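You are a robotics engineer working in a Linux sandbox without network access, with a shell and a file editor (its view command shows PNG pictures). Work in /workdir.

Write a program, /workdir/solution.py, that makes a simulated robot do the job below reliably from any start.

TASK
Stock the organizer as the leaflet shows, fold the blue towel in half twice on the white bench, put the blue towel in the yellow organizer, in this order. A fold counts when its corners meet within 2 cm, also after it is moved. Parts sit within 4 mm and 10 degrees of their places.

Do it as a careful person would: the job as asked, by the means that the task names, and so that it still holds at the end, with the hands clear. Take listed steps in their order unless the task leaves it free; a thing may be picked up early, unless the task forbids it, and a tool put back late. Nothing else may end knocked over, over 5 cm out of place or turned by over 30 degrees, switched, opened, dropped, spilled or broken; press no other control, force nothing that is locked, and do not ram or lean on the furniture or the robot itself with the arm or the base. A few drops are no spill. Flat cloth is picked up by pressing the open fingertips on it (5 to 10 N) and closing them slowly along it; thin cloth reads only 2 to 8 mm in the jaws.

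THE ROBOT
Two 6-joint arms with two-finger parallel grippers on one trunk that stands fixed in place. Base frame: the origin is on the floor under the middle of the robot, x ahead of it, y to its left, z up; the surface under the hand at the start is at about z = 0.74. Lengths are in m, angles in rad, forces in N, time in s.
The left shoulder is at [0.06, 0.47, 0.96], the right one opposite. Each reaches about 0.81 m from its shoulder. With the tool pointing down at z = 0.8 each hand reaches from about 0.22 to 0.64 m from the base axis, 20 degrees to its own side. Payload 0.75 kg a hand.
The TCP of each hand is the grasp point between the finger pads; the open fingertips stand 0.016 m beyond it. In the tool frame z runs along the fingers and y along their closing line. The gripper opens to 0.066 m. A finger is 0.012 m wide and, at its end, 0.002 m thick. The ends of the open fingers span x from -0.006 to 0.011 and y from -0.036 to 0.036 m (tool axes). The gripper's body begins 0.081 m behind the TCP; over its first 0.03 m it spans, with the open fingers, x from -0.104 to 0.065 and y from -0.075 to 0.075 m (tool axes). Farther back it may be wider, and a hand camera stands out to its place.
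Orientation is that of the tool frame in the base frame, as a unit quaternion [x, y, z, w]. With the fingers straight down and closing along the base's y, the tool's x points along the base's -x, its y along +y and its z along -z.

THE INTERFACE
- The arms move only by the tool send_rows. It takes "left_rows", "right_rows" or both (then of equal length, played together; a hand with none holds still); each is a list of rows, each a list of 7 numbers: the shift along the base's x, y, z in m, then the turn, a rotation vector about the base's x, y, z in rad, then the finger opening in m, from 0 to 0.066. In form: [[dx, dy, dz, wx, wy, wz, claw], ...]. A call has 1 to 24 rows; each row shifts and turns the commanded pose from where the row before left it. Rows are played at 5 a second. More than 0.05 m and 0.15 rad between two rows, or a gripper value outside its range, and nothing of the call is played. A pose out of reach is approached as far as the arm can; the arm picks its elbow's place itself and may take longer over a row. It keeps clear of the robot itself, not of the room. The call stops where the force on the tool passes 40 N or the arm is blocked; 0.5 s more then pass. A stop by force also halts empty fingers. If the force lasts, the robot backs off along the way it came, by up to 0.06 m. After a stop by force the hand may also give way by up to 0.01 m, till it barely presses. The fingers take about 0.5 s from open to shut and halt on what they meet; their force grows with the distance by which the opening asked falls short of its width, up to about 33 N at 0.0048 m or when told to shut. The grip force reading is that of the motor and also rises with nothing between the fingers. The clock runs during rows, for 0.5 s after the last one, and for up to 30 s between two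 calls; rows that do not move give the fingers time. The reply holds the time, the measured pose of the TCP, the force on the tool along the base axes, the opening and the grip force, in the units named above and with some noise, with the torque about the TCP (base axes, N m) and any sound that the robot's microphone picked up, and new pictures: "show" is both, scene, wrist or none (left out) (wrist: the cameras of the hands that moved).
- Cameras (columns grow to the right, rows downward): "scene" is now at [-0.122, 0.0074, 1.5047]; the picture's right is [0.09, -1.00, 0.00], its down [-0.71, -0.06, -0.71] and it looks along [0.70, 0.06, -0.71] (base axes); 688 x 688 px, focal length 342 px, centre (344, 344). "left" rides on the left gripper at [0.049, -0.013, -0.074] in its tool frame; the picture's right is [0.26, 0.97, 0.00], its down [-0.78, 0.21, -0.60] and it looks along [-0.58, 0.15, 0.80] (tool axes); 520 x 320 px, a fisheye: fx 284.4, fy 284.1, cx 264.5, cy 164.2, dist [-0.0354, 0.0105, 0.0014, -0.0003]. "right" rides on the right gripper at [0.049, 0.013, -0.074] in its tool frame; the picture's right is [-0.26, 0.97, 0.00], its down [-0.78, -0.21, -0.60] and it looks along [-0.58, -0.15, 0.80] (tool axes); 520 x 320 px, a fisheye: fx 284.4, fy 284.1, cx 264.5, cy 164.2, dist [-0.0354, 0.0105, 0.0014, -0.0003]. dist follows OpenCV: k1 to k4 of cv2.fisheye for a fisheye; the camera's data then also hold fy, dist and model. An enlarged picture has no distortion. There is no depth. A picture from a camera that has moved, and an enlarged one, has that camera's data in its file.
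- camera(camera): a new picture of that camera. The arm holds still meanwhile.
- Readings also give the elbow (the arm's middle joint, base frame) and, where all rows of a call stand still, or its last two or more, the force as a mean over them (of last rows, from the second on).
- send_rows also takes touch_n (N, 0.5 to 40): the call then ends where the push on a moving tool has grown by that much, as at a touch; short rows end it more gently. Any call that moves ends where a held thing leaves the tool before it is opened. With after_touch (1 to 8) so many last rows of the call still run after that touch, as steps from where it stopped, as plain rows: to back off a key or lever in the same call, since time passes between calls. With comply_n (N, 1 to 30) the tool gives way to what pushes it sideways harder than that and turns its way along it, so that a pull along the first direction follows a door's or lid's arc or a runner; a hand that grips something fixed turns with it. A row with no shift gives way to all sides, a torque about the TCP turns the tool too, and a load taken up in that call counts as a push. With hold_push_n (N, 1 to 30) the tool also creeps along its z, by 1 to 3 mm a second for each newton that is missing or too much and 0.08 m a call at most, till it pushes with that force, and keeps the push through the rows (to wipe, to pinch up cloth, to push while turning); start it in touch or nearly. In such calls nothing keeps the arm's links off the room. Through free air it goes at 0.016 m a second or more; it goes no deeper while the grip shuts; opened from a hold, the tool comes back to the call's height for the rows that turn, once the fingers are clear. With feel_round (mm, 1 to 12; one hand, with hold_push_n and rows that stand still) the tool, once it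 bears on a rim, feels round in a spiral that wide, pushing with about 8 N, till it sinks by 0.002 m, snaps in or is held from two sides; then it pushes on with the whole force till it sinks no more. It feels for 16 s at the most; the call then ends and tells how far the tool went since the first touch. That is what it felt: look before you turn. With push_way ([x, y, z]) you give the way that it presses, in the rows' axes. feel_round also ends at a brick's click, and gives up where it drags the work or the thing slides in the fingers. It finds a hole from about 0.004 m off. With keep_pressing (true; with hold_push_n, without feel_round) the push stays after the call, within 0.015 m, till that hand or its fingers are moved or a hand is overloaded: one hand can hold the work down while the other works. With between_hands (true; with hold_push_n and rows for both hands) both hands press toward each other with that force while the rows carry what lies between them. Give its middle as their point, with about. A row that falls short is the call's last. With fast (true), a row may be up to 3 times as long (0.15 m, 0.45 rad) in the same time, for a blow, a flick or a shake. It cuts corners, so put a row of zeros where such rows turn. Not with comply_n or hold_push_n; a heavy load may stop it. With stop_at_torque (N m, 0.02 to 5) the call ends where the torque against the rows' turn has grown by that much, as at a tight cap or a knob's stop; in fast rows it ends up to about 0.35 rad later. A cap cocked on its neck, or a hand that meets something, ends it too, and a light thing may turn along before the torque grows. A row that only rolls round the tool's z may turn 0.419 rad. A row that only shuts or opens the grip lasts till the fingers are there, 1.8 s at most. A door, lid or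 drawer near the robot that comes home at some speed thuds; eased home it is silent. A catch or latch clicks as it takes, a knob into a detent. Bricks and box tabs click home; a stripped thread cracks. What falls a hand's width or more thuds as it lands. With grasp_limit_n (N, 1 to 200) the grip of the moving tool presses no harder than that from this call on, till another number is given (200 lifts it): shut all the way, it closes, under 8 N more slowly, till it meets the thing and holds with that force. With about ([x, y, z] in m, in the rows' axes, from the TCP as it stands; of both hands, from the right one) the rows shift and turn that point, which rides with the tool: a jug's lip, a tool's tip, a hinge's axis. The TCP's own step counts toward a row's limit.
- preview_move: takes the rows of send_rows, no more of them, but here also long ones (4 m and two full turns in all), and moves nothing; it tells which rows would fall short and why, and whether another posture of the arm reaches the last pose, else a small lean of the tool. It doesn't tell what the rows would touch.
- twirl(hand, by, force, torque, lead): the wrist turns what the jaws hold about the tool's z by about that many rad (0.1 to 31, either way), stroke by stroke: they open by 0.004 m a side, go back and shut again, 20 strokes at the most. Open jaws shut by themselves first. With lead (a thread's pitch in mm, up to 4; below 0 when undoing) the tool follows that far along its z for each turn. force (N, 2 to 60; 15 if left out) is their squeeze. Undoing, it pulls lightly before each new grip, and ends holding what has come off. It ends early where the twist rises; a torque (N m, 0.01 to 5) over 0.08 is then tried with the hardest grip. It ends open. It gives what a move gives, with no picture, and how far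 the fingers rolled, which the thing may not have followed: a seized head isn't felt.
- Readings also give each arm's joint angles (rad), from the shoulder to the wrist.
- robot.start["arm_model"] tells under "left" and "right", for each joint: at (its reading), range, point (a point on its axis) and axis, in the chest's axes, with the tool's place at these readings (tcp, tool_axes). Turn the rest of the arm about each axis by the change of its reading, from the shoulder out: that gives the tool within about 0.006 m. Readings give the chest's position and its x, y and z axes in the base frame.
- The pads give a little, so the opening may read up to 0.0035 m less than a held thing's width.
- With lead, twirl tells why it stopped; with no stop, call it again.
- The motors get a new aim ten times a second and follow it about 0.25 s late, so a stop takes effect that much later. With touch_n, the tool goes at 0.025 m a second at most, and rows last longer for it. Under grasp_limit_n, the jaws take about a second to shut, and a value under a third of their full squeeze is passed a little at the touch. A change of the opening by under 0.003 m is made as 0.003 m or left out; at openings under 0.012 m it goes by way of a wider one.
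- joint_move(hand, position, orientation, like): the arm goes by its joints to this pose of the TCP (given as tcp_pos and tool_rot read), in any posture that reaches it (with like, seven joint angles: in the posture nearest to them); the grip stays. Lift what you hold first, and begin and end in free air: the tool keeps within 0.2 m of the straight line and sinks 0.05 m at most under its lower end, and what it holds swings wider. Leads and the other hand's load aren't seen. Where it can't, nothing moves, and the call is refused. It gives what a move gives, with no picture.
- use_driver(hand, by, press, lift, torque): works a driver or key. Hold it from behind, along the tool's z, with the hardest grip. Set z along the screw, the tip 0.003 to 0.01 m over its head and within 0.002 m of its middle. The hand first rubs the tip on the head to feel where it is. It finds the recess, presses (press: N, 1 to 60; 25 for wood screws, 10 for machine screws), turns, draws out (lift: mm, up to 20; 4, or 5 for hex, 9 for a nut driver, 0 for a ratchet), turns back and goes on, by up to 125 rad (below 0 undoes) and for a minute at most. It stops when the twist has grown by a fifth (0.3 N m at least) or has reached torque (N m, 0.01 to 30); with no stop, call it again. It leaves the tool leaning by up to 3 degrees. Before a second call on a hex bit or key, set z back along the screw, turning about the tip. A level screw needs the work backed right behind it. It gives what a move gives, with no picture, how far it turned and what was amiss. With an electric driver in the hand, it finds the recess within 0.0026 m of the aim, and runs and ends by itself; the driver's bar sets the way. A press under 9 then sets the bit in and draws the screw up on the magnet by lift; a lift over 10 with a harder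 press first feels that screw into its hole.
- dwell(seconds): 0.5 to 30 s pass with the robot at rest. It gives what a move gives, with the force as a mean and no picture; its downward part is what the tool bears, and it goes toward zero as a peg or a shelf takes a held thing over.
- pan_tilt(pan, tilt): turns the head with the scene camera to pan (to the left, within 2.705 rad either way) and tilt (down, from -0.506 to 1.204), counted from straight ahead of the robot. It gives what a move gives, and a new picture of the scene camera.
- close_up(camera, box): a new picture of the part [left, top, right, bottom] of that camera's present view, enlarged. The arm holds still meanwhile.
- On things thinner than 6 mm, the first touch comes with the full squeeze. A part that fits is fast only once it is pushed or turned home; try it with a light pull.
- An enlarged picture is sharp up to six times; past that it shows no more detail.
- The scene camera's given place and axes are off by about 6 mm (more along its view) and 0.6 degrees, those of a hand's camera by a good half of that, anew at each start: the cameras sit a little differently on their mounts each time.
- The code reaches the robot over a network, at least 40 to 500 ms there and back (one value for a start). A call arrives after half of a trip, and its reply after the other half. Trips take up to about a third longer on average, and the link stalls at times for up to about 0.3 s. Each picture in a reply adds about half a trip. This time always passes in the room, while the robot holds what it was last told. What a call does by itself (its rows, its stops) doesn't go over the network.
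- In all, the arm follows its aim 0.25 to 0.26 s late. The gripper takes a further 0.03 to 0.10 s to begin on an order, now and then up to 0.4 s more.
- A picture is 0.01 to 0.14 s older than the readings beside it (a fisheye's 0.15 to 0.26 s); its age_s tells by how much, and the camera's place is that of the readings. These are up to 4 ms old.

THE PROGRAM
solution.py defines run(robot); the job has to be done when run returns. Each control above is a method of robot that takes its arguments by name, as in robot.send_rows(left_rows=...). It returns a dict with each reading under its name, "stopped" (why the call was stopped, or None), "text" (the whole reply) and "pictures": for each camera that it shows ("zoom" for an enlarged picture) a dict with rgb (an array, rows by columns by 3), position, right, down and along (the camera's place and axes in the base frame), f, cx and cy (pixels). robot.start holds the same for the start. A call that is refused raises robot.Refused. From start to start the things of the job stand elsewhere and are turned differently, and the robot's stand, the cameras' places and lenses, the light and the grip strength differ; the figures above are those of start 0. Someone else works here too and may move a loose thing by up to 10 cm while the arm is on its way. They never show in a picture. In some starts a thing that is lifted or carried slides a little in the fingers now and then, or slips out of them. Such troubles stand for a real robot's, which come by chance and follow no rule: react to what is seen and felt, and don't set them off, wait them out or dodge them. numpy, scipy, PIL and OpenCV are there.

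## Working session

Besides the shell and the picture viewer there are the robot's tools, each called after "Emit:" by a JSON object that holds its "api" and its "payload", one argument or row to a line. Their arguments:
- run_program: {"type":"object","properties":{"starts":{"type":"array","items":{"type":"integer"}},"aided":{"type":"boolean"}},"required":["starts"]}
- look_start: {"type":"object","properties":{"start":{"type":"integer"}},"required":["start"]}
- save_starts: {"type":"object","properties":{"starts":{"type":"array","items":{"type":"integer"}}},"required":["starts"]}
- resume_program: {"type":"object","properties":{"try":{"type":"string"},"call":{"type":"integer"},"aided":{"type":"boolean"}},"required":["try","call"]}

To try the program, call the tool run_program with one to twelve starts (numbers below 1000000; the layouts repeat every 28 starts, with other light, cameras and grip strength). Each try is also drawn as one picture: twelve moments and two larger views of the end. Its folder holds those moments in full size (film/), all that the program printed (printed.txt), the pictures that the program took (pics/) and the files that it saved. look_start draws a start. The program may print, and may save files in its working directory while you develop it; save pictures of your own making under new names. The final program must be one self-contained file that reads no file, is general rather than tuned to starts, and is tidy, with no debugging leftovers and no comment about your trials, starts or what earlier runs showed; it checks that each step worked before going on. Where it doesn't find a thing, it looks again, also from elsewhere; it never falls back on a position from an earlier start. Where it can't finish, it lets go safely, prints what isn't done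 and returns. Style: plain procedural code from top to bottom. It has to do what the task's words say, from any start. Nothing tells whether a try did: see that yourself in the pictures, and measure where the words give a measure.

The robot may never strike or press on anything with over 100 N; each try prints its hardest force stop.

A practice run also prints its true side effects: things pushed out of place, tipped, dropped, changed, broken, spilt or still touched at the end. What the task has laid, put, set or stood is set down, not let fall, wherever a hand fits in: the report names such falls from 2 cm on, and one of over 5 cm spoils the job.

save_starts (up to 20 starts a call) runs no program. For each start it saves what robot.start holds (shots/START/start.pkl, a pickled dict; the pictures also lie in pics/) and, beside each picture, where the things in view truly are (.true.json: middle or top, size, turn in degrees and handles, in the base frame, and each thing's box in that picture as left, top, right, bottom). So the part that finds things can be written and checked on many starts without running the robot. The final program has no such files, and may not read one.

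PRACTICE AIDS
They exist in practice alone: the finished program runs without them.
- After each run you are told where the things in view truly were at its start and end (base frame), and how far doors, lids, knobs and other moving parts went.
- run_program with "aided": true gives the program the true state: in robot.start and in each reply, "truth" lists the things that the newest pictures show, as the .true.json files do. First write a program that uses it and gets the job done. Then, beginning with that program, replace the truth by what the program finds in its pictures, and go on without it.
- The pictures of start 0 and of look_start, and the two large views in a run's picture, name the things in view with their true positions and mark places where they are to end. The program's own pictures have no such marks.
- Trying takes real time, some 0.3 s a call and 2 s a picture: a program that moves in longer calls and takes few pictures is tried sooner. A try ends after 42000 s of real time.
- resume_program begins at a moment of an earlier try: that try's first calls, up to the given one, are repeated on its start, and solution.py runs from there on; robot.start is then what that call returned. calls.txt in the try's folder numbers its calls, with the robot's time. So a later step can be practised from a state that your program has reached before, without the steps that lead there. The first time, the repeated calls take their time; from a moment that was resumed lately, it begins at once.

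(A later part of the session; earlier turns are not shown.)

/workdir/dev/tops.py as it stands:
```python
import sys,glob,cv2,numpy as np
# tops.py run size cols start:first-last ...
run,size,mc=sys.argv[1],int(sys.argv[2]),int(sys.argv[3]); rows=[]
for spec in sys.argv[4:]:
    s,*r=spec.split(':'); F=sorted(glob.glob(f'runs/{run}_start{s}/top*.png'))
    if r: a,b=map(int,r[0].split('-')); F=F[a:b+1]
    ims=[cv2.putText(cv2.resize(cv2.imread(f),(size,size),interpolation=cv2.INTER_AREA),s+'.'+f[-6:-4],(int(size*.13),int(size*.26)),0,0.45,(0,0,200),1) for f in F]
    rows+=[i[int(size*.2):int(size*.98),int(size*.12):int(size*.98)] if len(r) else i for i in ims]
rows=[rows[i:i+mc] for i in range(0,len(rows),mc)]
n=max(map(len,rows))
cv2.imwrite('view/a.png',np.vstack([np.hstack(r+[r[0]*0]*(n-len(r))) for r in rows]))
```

```bash
cd /workdir; diff dev/old_p6_118.py dev/p6_fold.py; diff dev/old_p6_117.py dev/old_p6_118.py | head -80; cat dev/x_gath.py
```

```text
67,68c67,68
<     """Both hands' pinches on the line between two points of the towel's sides. Or None."""
<     along, ahead = frame_of(pair)
---
>     """Both hands' pinches on the line between two points of the towel's sides, leaning apart as much as they need. Or None."""
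>     (along, ahead), best = frame_of(pair), (0.014, None)
73,75c73,76
<         if all(grips.values()) and hands_gap(grips['left']['pose'], grips['right']['pose']) > 0.02:
<             return grips
<     return None
---
>         gap = hands_gap(grips['left']['pose'], grips['right']['pose']) if all(grips.values()) else 0
>         if best[0] < min(gap - 0.002, 0.018):
>             best = (gap, grips)
>     return best[1]
96,97c97
<     lay_by_crease(robot, pair, length / 2 - 0.005, layers)
<     return True
---
>     return lay_by_crease(robot, pair, length / 2 - 0.005, layers)
101,103c101,103
<     """Lifts the towel, which the hands hold on the crease between two points, and lays it down with its ends toward the robot,
<     once more if its corners don't meet."""
<     along, right, breadth = frame_of(pair)[0], fold_corner()[1], edge_length(pair)
---
>     """Lifts the towel, which the hands hold on the crease between two points, and lays it down with its ends toward the robot.
>     Tells whether they held it to the end."""
>     along, breadth = frame_of(pair)[0], edge_length(pair)
105,115c105,111
<     for _ in range(3):
<         ends = {hand: tips(hand)[:2] + SIDE[hand] * along * (width - span()) / 2 for hand in ARM}
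<         if not (lead_cloth(robot, {hand: [[*ends[hand], BENCH + z, bearing(-SIDE[hand] * along)] for z in (0.04, hang + 0.015)] for hand in ARM}, 0.025)
<                 and lay_over_edge(robot, hang, width, right + breadth / 2, hang + 0.03, 0.45 * (layers - 1))):
<             return spread_towel(robot)
<         along, corners = np.array([0, 1]), TOWEL['middle'] + np.array([[-1, -1], [1, -1], [1, 1], [-1, 1]]) * [hang / 2 + 0.005, breadth / 2]
<         apart = max(norm(spread_at(robot, corners, k)) for k in (3, 0)[:3 - layers])
<         log('LAID', layers, mm(apart), spread4() if layers == 2 else mm(pair_gap()), true_gaps(), mm(span()), mm(width))
<         if layers == 2: peek(robot, 'landed', at_=at(TOWEL['middle'], CLOTH), half=0.17)  #dev
<         if apart < 0.013:
<             break
---
>     ends = {hand: tips(hand)[:2] + SIDE[hand] * along * (width - span()) / 2 for hand in ARM}
>     if not (lead_cloth(robot, {hand: [[*ends[hand], BENCH + z, bearing(-SIDE[hand] * along)] for z in (0.04, hang + 0.015)] for hand in ARM}, 0.025)
>             and lay_over_edge(robot, hang, width, fold_corner()[1] + breadth / 2, hang + 0.03, 0.45 * (layers - 1))):
>         spread_towel(robot)
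>         return False
>     log('LAID', layers, '-', spread4() if layers == 2 else mm(pair_gap()), true_gaps(), mm(span()), mm(width))
>     if layers == 2: peek(robot, 'landed', at_=at(TOWEL['middle'], CLOTH), half=0.17)  #dev
118a115
>     return True
156c153
<     """Pulls a spread towel onto the bench if it hangs over the edge. Else spreads it, from two corners or from one point."""
---
>     """Does one thing toward laying the towel flat: pulls it onto the bench, drags it by a corner, or spreads it from two corners or from one point."""
163,164c160,169
<     take, enough = (take_corner, np.interp(share, [0.55, 0.8], [0.35, 0.15])) if TOWEL['loose'] is None else (take_top_corner, 0.2)
<     if score > enough and TOWEL['pairs'] < 3:
---
>     TOWEL['tries'] += 1
>     folded, hopeful = TOWEL['loose'] is not None, TOWEL['tries'] < 6 + 2 * (score > 0.4)
>     enough = 0.2 if folded else max(0.28 * 0.75 ** len(TOWEL['drags']) * np.interp(share, [0.55, 0.8], [1, 0.4]), 0.1)
>     draggable = not folded and (TOWEL['fresh'] or share > 0.45) and len(TOWEL['drags']) < 2 + 2 * TOWEL['fresh']
>     drag = plan_drag(outline) if hopeful and score < enough and draggable else None
>     if drag is not None:
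>         snap('drag %.2f' % score, [(drag['corner']['point'], drag['end'])])
>         return drag_towel(robot, drag)
>     take, TOWEL['pulls'] = take_top_corner if folded else take_corner, 0
>     if hopeful and score > enough:
166,168c171,172
<         TOWEL.update(pulls=0, pairs=TOWEL['pairs'] + 1)
<         if take(robot, 'right', pair['right'], turn_for(pair)):
<             take(robot, 'left', corner_again(robot, pair['left']), turn_for(pair))
---
>         if take(robot, 'right', pair['right'], turn_for(pair)) and not take(robot, 'left', corner_again(robot, pair['left']), turn_for(pair)):
>             return smooth_out(robot, ['right'])
171c175
<         TOWEL.update(pulls=0, pairs=0)
---
>         TOWEL['tries'] = 0
192c196
<         half, TOWEL['pairs'] = folded_once(robot), 0
---
>         half, TOWEL['tries'] = folded_once(robot), 0
51,52c51,52
<         if (abs(turn_for(pair)) > 0.5 or abs(edge_length(pair) - breadth + 0.002) > 0.012 or within.min() > 0.065 - length / 2
<                 or area_of(outline) < (0.87 if inward[0] > 0 else 0.96) * SIDES.prod()):
---
>         if (abs(turn_for(pair)) > 0.5 or abs(edge_length(pair) - breadth + 0.002) > 0.012 or within.min() > 0.1 - length / 2
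>                 or area_of(outline) < (0.78 if inward[0] > 0 else 0.96) * SIDES.prod()):
81c81
<     along, grips = frame_of(pair)[0], middle_grips(pair, layers)
---
>     (along, ahead), grips = frame_of(pair), middle_grips(pair, layers)
86d85
<         dump(camera, 'side_' + hand[0]); log('   side edge', hand, beyond and mm(beyond), mm(pair[hand]['point']))
90c89,90
<     if (layers == 2 and not gather_twofold(robot, grips)) or not all(map(holds_cloth, ARM)):
---
>     end = pair['left']['point'] - 0.03 * along - length / 2 * ahead
>     if (layers == 2 and not gather_twofold(robot, grips, end, -ahead)) or not all(map(holds_cloth, ARM)):
95,96c95,96
<     peek(robot, 'pinched', list(ARM) if layers > 1 else (), at_=at((pair['left']['point'] + pair['right']['point']) / 2, CLOTH), half=0.2)
<     lay_by_crease(robot, pair, edge_length(pair) - 2 * INSET[layers] + TAUT[layers], length / 2 - 0.005, 0.45 * (layers - 1))
---
>     if layers == 2: peek(robot, 'pinched', at_=at((pair['left']['point'] + pair['right']['point']) / 2, CLOTH), half=0.2)  #dev
>     lay_by_crease(robot, pair, length / 2 - 0.005, layers)
100,109c100,115
< def lay_by_crease(robot, pair, width, hang, pitch):
<     """Lifts the towel, which the hands hold so wide apart on the crease between two points, and lays it down with its ends toward the robot."""
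<     along, y = frame_of(pair)[0], fold_corner()[1] + edge_length(pair) / 2
<     ends, end = {hand: tips(hand)[:2] + SIDE[hand] * along * (width - span()) / 2 for hand in ARM}, near_edge(y) + 0.03 + hang
<     held = lead_cloth(robot, {hand: [[*ends[hand], BENCH + z, bearing(-SIDE[hand] * along)] for z in (0.04, hang + 0.015)] for hand in ARM}, 0.025)
<     log('    span', mm(span()), mm(width), ARM['left']['width'])
<     peek(robot, 'hang', at_=at((ends['left'] + ends['right']) / 2, 0.83), half=0.2)
<     if not held or not lay_over_edge(robot, hang, width, y, end, pitch):
<         return drop_out(robot)
<     peek(robot, 'landed', at_=np.array([end - 0.08, y, 0.75]), half=0.2)
---
> def lay_by_crease(robot, pair, hang, layers):
>     """Lifts the towel, which the hands hold on the crease between two points, and lays it down with its ends toward the robot,
>     once more if its corners don't meet."""
>     along, right, breadth = frame_of(pair)[0], fold_corner()[1], edge_length(pair)
>     width = breadth - 2 * INSET[layers] + TAUT[layers]
>     for _ in range(3):
>         ends = {hand: tips(hand)[:2] + SIDE[hand] * along * (width - span()) / 2 for hand in ARM}
>         if not (lead_cloth(robot, {hand: [[*ends[hand], BENCH + z, bearing(-SIDE[hand] * along)] for z in (0.04, hang + 0.015)] for hand in ARM}, 0.025)
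>                 and lay_over_edge(robot, hang, width, right + breadth / 2, hang + 0.03, 0.45 * (layers - 1))):
>             return spread_towel(robot)
>         along, corners = np.array([0, 1]), TOWEL['middle'] + np.array([[-1, -1], [1, -1], [1, 1], [-1, 1]]) * [hang / 2 + 0.005, breadth / 2]
>         apart = max(norm(spread_at(robot, corners, k)) for k in (3, 0)[:3 - layers])
>         log('LAID', layers, mm(apart), spread4() if layers == 2 else mm(pair_gap()), true_gaps(), mm(span()), mm(width))
>         if layers == 2: peek(robot, 'landed', at_=at(TOWEL['middle'], CLOTH), half=0.17)  #dev
>         if apart < 0.013:
>             break
112c118
<     TOWEL.update(middle=np.array([end - hang / 2, y]), loose=np.pi)
---
>     TOWEL['loose'] = np.pi if layers == 1 else 3 * np.pi / 4
137,143c143,147
<         if abs(axis) > 0.3 or middle_grips(side_middles(corners), 2) is None:
<             if not wheel(robot, corners.mean(0), axis, 0.1, fold_corner() + [length / 2 - 0.03, breadth / 2 - 0.005], -axis - 0.03):
<                 return False
<             TOWEL['loose'] = np.pi / 2
<         elif fold_across(robot, side_middles(corners), length, 2):
<             return True
<         corners = lies_as(look_at_towel(robot), [1, 0.5])
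---
>         if abs(axis) < 0.3 and middle_grips(side_middles(corners), 2) is not None:
>             return fold_across(robot, side_middles(corners), length, 2)
>         if not wheel(robot, corners.mean(0), axis, 0.1, fold_corner() + [length / 2 - 0.03, breadth / 2 - 0.005], -axis - 0.03):
>             break
>         corners, TOWEL['loose'] = lies_as(look_at_towel(robot), [1, 0.5]), np.pi / 2
151,156c155,158
< def open_towel(robot, outline, state):
<     """Does one thing toward laying the towel flat: spreads it from two corners, pulls it in, drags it by a corner or shakes it out."""
<     (score, pair), folded = best_pair(outline), TOWEL['loose'] is not None
<     enough = 0.28 * 0.7 ** len(state['drags']) * np.interp(area_of(outline) / SIDES.prod(), [0.55, 0.8], [1, 0.3])
<     state['tries'] += 1
<     if score < 0.28 and np.sum(outline[:, 0] < TOP['edges'][0] + 0.012) > 12 and state['pulls'] < 2:
---
> def open_towel(robot, outline):
>     """Pulls a spread towel onto the bench if it hangs over the edge. Else spreads it, from two corners or from one point."""
>     (score, pair), share = best_pair(outline), area_of(outline) / SIDES.prod()
def gathers(fresh=False):
    if fresh: ORDER.clear()
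    T = tc(); near = sorted(np.argsort(T[:, 0])[:2], key=lambda k: T[k, 2]) if not ORDER else ORDER[0]
    if not ORDER:
        far = [k for k in range(4) if k not in near]; ORDER.extend([near, [[k for k in far if (k - n) % 2][0] for n in near]])
    return 'low %d top %d' % tuple(1e3 * norm(T[a] - T[b]) for a, b in zip(*ORDER)) + ' near%s far%s' % tuple(str(mm(T[o[1]] - T[o[0]])).replace(' ', '') for o in ORDER)
ORDER = []
```

```bash
cd /workdir; cat dev/mm.py; ls runs/119_start8 | tr '\n' ' '; grep -n -B22 -A6 "LAID 2" runs/119_start8/log.txt | cut -c1-200
```

```text
import os
# mm.py RUN cols size pattern... : montage of raw dumps, e.g. 0:hang_s 4:half:1
import sys,glob,pickle,cv2,numpy as np
sys.path.insert(0,'/workdir/dev')
exec(open('/workdir/dev/p1_core.py').read())
run,cols,size=sys.argv[1],int(sys.argv[2]),int(sys.argv[3]); ims=[]
for spec in sys.argv[4:]:
    s,tag,*k=spec.split(':'); F=sorted(glob.glob(f'/workdir/runs/{run}_start{s}/w*_{tag}.pkl')) if not tag.isdigit() else [f'/workdir/runs/{run}_start{s}/top{int(tag):02d}.pkl']
    for i,f in enumerate(F):
        if k and str(i) not in k[0].split(','): continue
        D=pickle.load(open(f,'rb')); c=D['cam']; im=c['rgb'][...,::-1].copy(); sc=size/max(im.shape[:2])
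        im=cv2.resize(im,None,fx=sc,fy=sc,interpolation=cv2.INTER_AREA)
        if D.get('tc') is not None:
            for j,p in enumerate(D['tc']):
                u=tuple(int(v) for v in project(c,p)*sc); cv2.circle(im,u,2,(0,0,255),1); cv2.putText(im,str(j),(u[0]+3,u[1]),0,0.4,(0,0,255),1)
        cv2.putText(im,f'{s} {tag} {i}',(3,14),0,0.5,(0,255,0),1); ims.append(im)
H=max(i.shape[0] for i in ims); ims=[cv2.copyMakeBorder(i,0,H-i.shape[0],0,size-i.shape[1],0) for i in ims]
ims+=[ims[0]*0]*(-len(ims)%cols)
cv2.imwrite('/workdir/view/a.png',np.vstack([np.hstack(ims[i:i+cols]) for i in range(0,len(ims),cols)]))
calls.txt film film.png log.txt pics printed.txt solution.py top00.pkl top00.png top01.pkl top01.png top02.pkl top02.png top03.pkl top03.png top04.pkl top04.png top05.pkl top05.png top06.pkl top06.png top07.pkl top07.png top08.pkl top08.png top09.pkl top09.png top10.pkl top10.png top11.pkl top11.png top12.pkl top12.png top13.pkl top13.png top14.pkl top14.png top15.pkl top15.png top16.pkl top16.png top17.pkl top17.png top18.pkl top18.png top19.pkl top19.png top20.pkl top20.png top21.pkl top21.png w000_stack.pkl w001_stack.pkl w002_pinched_s.pkl w003_landed_s.pkl w004_stack.pkl w005_stack.pkl 111-454   first low 289 top 287 near[-7,5,5] far[-9,-3,9]
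112-456     over [-1, 0, 5]
113-457     aimed [0, -1, 4]
114-458     down ([1, -1, -1], [-1, 0, 0])
115-458     bear ([1, -1, -1], [0], 5)
116-459     bear ([2, -2, -2], [12], 21)
117-461     bear ([2, -2, -2], [7], 19)
118-462     bear ([2, -2, -2], [7], 25)
119-464     bear ([2, -2, -2], [-7], 25)
120-471   SLOW 5.7 time: 470.8 | left_tcp_pos: [0.3894, 0.1434, 0.7582] | left_tool_rot: [0.709, 0.692, -0.1, 0.091] | left_wrist_force: [-4.3, 3.5, 26.0] | left_mean force: [-4.68, 4.31, 25.87] | lef
121-471     shut 5.7 ([3, -3, -2], 0.0081, 26)
122-472    seed low 251 top 235 near[0,10,2] far[-16,-3,10] 0.0021 [-22]
123-473     over [0, 0, 8]
124-473     aimed [0, 0, 8]
125-474     down ([0, -1, -2], [4, -4, 0])
126-474     bear ([0, -1, -2], [-4], 8)
127-476     bear ([0, 0, -2], [-9], 14)
128-477     bear ([1, 0, -2], [-3], 26)
129-480     shut 2.5 ([4, 0, -2], 0.0018, 25)
130-480   gathered low 256 top 245 near[-5,6,4] far[-16,0,10]
131-480    middle 2 [-3, -20, 1] [4, 17, 1] [0.26, 0.6] [128] [165] [0.0021, 0.0018]
132-480    pinched [525, 164, 741, 269, 162, 751, 264, 168, 754, 509, 163, 751] [] 3-0[-16,-1,10] 2-1[-5,6,3]
133:492 LAID 2 - MAX 173 2-3[3,13,1] [128] [128]
134-492    landed [350, 26, 741, 231, 47, 717, 294, 189, 742, 291, 176, 741] [] 2-3[3,13,1]
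135-500    fit [0.5, 0.5] ([187, 192, 206, 204], [50, 12, 42, 26], [32], [225, -29])
136-500 TOP 10 F2 0.34 [350, 25, 741, 228, 48, 717, 294, 189, 741, 292, 176, 741]
137-500 FOLD2 MAX 173 3-2[-2,-13,0] False
138-500 LOOK area 0.33
139-500 TOP 11 hang 0.00 0.34 [351, 25, 741, 229, 48, 717, 295, 189, 741, 293, 176, 741]
```

```bash
cd /workdir; python3 dev/tops.py 119 260 7 3:13-25 7:1-17 6:7-12 21:13-14 && echo ok; for s in 3 7 6 21; do grep -E "  half|middle 1|LAID 1|FOLD1| fit \[0.5, 1|taut" runs/119_start$s/log.txt | cut -c1-150 | sed "s/^/s$s /" | head -34; done
```

```text
ok
s3 145    taut [310] [0.0015, 0.0017] c2[10,11,3] c1[-8,-10,16]
s3 164    half [0, 3] [327] ([3, 4], [2]) [306]
s3 182    middle 1 [-1, -17, 3] [-4, 14, 2] [0.0, 0.44] [302] [333] [0.0024, 0.003]
s3 192 LAID 1 - [8] 0-1[-1,3,4] 3-2[-5,-6,0] [310] [311]
s3 199    fit [0.5, 1] ([333, 152, 340, 154], [3, 1, 2, 6], [4], [296, 16])
s3 199 FOLD1 0-1[0,3,4] 3-2[-5,-5,0] True
s3 344    taut [360] [0.0017, 0.0026] c0[-18,22,-33] c2[-1,-1,-1]
s3 384    taut [289] [0.0027, 0.0024] c3[3,0,20] c2[-1,1,1]
s3 478    taut [298] [0.0029, 0.0022] c3[-15,-20,14] c0[-6,-2,16]
s3 536    taut [257] [0.0026, 0.0019] c2[-2,-27,-44] c1[0,-2,4]
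s3 560    half [0, 3] [300] ([1, 2], [4]) [302]
s3 581    middle 1 [-1, -18, 3] [0, 14, 3] [0.0, 0.64] [261] [294] [0.0047, 0.0029]
s3 591 LAID 1 - [66] 1-0[36,7,0] 3-2[-65,-4,10] [271] [272]
s3 598    fit [0.5, 1] ([301, 173, 293, 175], [3, 2, 1, 7], [5], [298, 10])
s3 598 FOLD1 1-0[36,8,0] 3-2[-68,-5,9] False
s3 632    taut [277] [0.0023, 0.0023] c3[-13,-8,-4] c0[-11,-29,-2]
s3 685    taut [278] [0.0025, 0.0019] c2[-15,-15,-16] c1[0,-8,13]
s3 714    half [0, 3] [303] ([2, 5], [2]) [304]
s3 734    middle 1 [-4, -16, 3] [-4, 16, 2] [0.0, 0.64] [265] [297] [0.0031, 0.0032]
s3 744 LAID 1 - [46] 0-1[-46,-1,2] 3-2[-42,3,6] [272] [275]
s3 751    fit [0.5, 1] ([299, 173, 303, 173], [1, 2, 11, 4], [2], [299, 7])
s3 751 FOLD1 0-1[-45,-1,3] 3-2[-43,3,5] False
s3 781    taut [270] [0.0024, 0.002] c3[-7,5,12] c0[-15,-30,-1]
s3 838    taut [250] [0.0029, 0.0019] c2[-12,-5,-27] c1[-5,-2,13]
s3 859    half [0, 3] [296] ([2, 19], [4]) [268]
s3 881    middle 1 [-7, -15, 2] [-1, 16, 3] [0.0, 0.64] [297] [328] [0.0025, 0.0028]
s3 891 LAID 1 - [43] 0-1[-43,-5,1] 3-2[-37,-14,9] [306] [306]
s3 899    fit [0.5, 1] ([332, 175, 339, 171], [3, 2, 1, 17], [11], [292, 8])
s3 899 FOLD1 0-1[-42,-5,1] 3-2[-37,-13,9] False
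s7 119    taut [270] [0.0022, 0.0029] c3[3,4,-5] c2[-32,0,3]
s7 139    half [0, 3] [289] ([2, 5], [3]) [324]
s7 160    middle 1 [-4, -13, 2] [-8, 15, 1] [0.0, 0.8] [266] [295] [0.0024, 0.0026]
s7 170 LAID 1 - [17] 2-1[10,-14,0] 0-3[2,11,3] [271] [273]
s7 178    fit [0.5, 1] ([310, 172, 298, 170], [11, 2, 2, 6], [1], [311, 6])
s7 178 FOLD1 2-1[10,-13,0] 0-3[2,11,3] False
s7 212    taut [249] [0.0022, 0.0018] c0[-25,19,11] c1[-24,-16,-9]
s7 228    half [0, 3] [296] ([1, 4], [5]) [302]
s7 250    middle 1 [-3, -17, 1] [-1, 10, 2] [0.0, 0.54] [264] [291] [0.0024, 0.0037]
s7 260 LAID 1 - [44] 3-0[-7,13,4] 2-1[-42,14,2] [266] [269]
s7 268    fit [0.5, 1] ([306, 185, 291, 169], [12, 0, 4, 3], [8], [310, 3])
s7 268 FOLD1 3-0[-6,12,4] 2-1[-41,14,3] False
s7 318    taut [259] [0.0018, 0.0024] c3[-4,3,12] c2[-28,-12,3]
s7 338    half [0, 3] [295] ([4, 5], [6]) [305]
s7 356    middle 1 [1, -17, 2] [-11, 14, 2] [0.0, 0.8] [251] [284] [0.0024, 0.0037]
s7 367 LAID 1 - [20] 2-1[16,-11,3] 0-3[-2,9,3] [260] [262]
s7 375    fit [0.5, 1] ([302, 171, 293, 170], [9, 1, 6, 4], [2], [309, 7])
s7 375 FOLD1 2-1[15,-11,3] 0-3[-1,9,3] False
s7 422    taut [262] [0.0024, 0.0026] c0[-31,13,9] c1[-3,4,-2]
s7 441    half [0, 3] [294] ([9, 2], [2]) [307]
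s7 464    middle 1 [-8, -15, 1] [-1, 17, 2] [0.0, 0.5] [265] [297] [0.0024, 0.0026]
s7 474 LAID 1 - [29] 3-0[-2,-15,4] 2-1[22,-18,6] [273] [275]
s7 482    fit [0.5, 1] ([307, 164, 297, 167], [18, 5, 4, 4], [3], [330, -2])
s7 482 FOLD1 3-0[-2,-14,5] 2-1[21,-18,6] False
s7 520    taut [244] [0.0024, 0.0022] c3[-17,1,-14] c2[-8,-17,-16]
s7 604    taut [270] [0.002, 0.0018] c0[-1,-2,7] c1[0,0,-2]
s7 623    half [0, 3] [293] ([7, 4], [3]) [339]
s7 646    middle 1 [-4, -14, 1] [-5, 16, 2] [0.0, 0.48] [270] [300] [0.0024, 0.0026]
s7 657 LAID 1 - [12] 3-0[-4,-1,7] 2-1[0,-2,12] [275] [278]
s7 664    fit [0.5, 1] ([295, 171, 300, 170], [3, 4, 1, 5], [2], [320, 11])
s7 664 FOLD1 3-0[-4,-1,6] 2-1[0,-3,12] True
s7 774    taut [319] [0.0024, 0.002] c3[12,8,-1] c1[22,54,-55]
s7 902    taut [381] [0.0018, 0.0015] c2[-9,-7,15] c0[0,-1,8]
s6 100    taut [311] [0.0017, 0.0019] c0[35,19,-3] c2[-12,2,13]
s6 192    half [0, 3] [332] ([2, 16], [6]) [306]
s6 245    taut [387] [0.0017, 0.0021] c3[3,-2,-3] c1[-16,-22,-30]
s6 290    taut [310] [0.0021, 0.0019] c2[-1,-5,4] c1[-19,8,-28]
s6 311    half [0, 3] [328] ([7, 3], [4]) [289]
s6 343    half [0, 3] [322] ([7, 6], [4]) [290]
s6 380    half [0, 3] [323] ([8, 5], [5]) [286]
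s6 396    half [0, 3] [326] ([6, 3], [3]) [295]
s6 421    half [0, 3] [336] ([5, 14], [2]) [283]
s6 444    middle 1 [-6, -14, 3] [0, 15, 4] [0.0, 0.94] [303] [333] [0.0023, 0.0021]
s6 455 LAID 1 - [9] 0-1[-8,1,5] 3-2[-4,-1,0] [309] [311]
s6 463    fit [0.5, 1] ([337, 151, 339, 154], [13, 1, 2, 8], [2], [386, -8])
s6 463 FOLD1 0-1[-8,2,5] 3-2[-4,-2,0] False
s6 506    taut [278] [0.0019, 0.0021] c3[-3,16,-8] c0[-26,-25,-3]
s6 663    taut [287] [0.0017, 0.0036] c2[-8,-10,14] c1[-17,9,-13]
s6 800    taut [284] [0.0017, 0.0008] c3[-3,-6,19] c0[-6,-6,14]
s6 852    taut [321] [0.0019, 0.0027] c3[-5,-6,19] c0[-47,8,-43]
s21 158    taut [309] [0.0019, 0.0022] c3[9,15,14] c1[-29,8,-6]
s21 271    taut [306] [0.0016, 0.0018] c3[5,3,18] c0[-1,-1,5]
s21 340    taut [376] [0.0018, 0.0043] c2[4,6,15] c0[-2,-1,34]
s21 384    taut [250] [0.0018, 0.0042] c1[-1,-2,-1] c0[8,-9,32]
s21 474    taut [385] [0.0019, 0.0016] c2[-1,-4,-2] c0[-4,-2,-1]
s21 515    taut [281] [0.0026, 0.0014] c1[-1,-3,-1] c0[-3,3,1]
s21 552    half [0, 3] [294] ([2, 7], [2]) [306]
s21 571    middle 1 [-3, -17, 3] [-9, 13, 3] [0.0, 0.94] [262] [293] [0.0026, 0.0021]
s21 582 LAID 1 - [14] 3-0[-6,4,0] 2-1[5,8,11] [269] [271]
s21 590    fit [0.5, 1] ([303, 168, 296, 163], [8, 1, 1, 10], [2], [386, -33])
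s21 590 FOLD1 3-0[-6,4,0] 2-1[4,8,11] False
s21 624    taut [229] [0.0024, 0.0021] c2[-30,15,12] c3[-9,-25,14]
s21 693    taut [386] [0.0024, 0.001] c1[0,-1,-1] c3[9,-36,-65]
s21 738    taut [306] [0.0018, 0.001] c2[2,-1,2] c3[0,43,-54]
s21 762    half [0, 3] [293] ([2, 13], [4]) [313]
s21 783    middle 1 [0, -15, 2] [-13, 11, 3] [0.0, 0.94] [262] [291] [0.0024, 0.0037]
s21 795 LAID 1 - [14] 3-0[13,6,0] 2-1[4,4,1] [268] [269]
s21 803    fit [0.5, 1] ([298, 175, 297, 170], [3, 2, 2, 4], [2], [384, -36])
s21 803 FOLD1 3-0[13,5,0] 2-1[4,3,1] True
```

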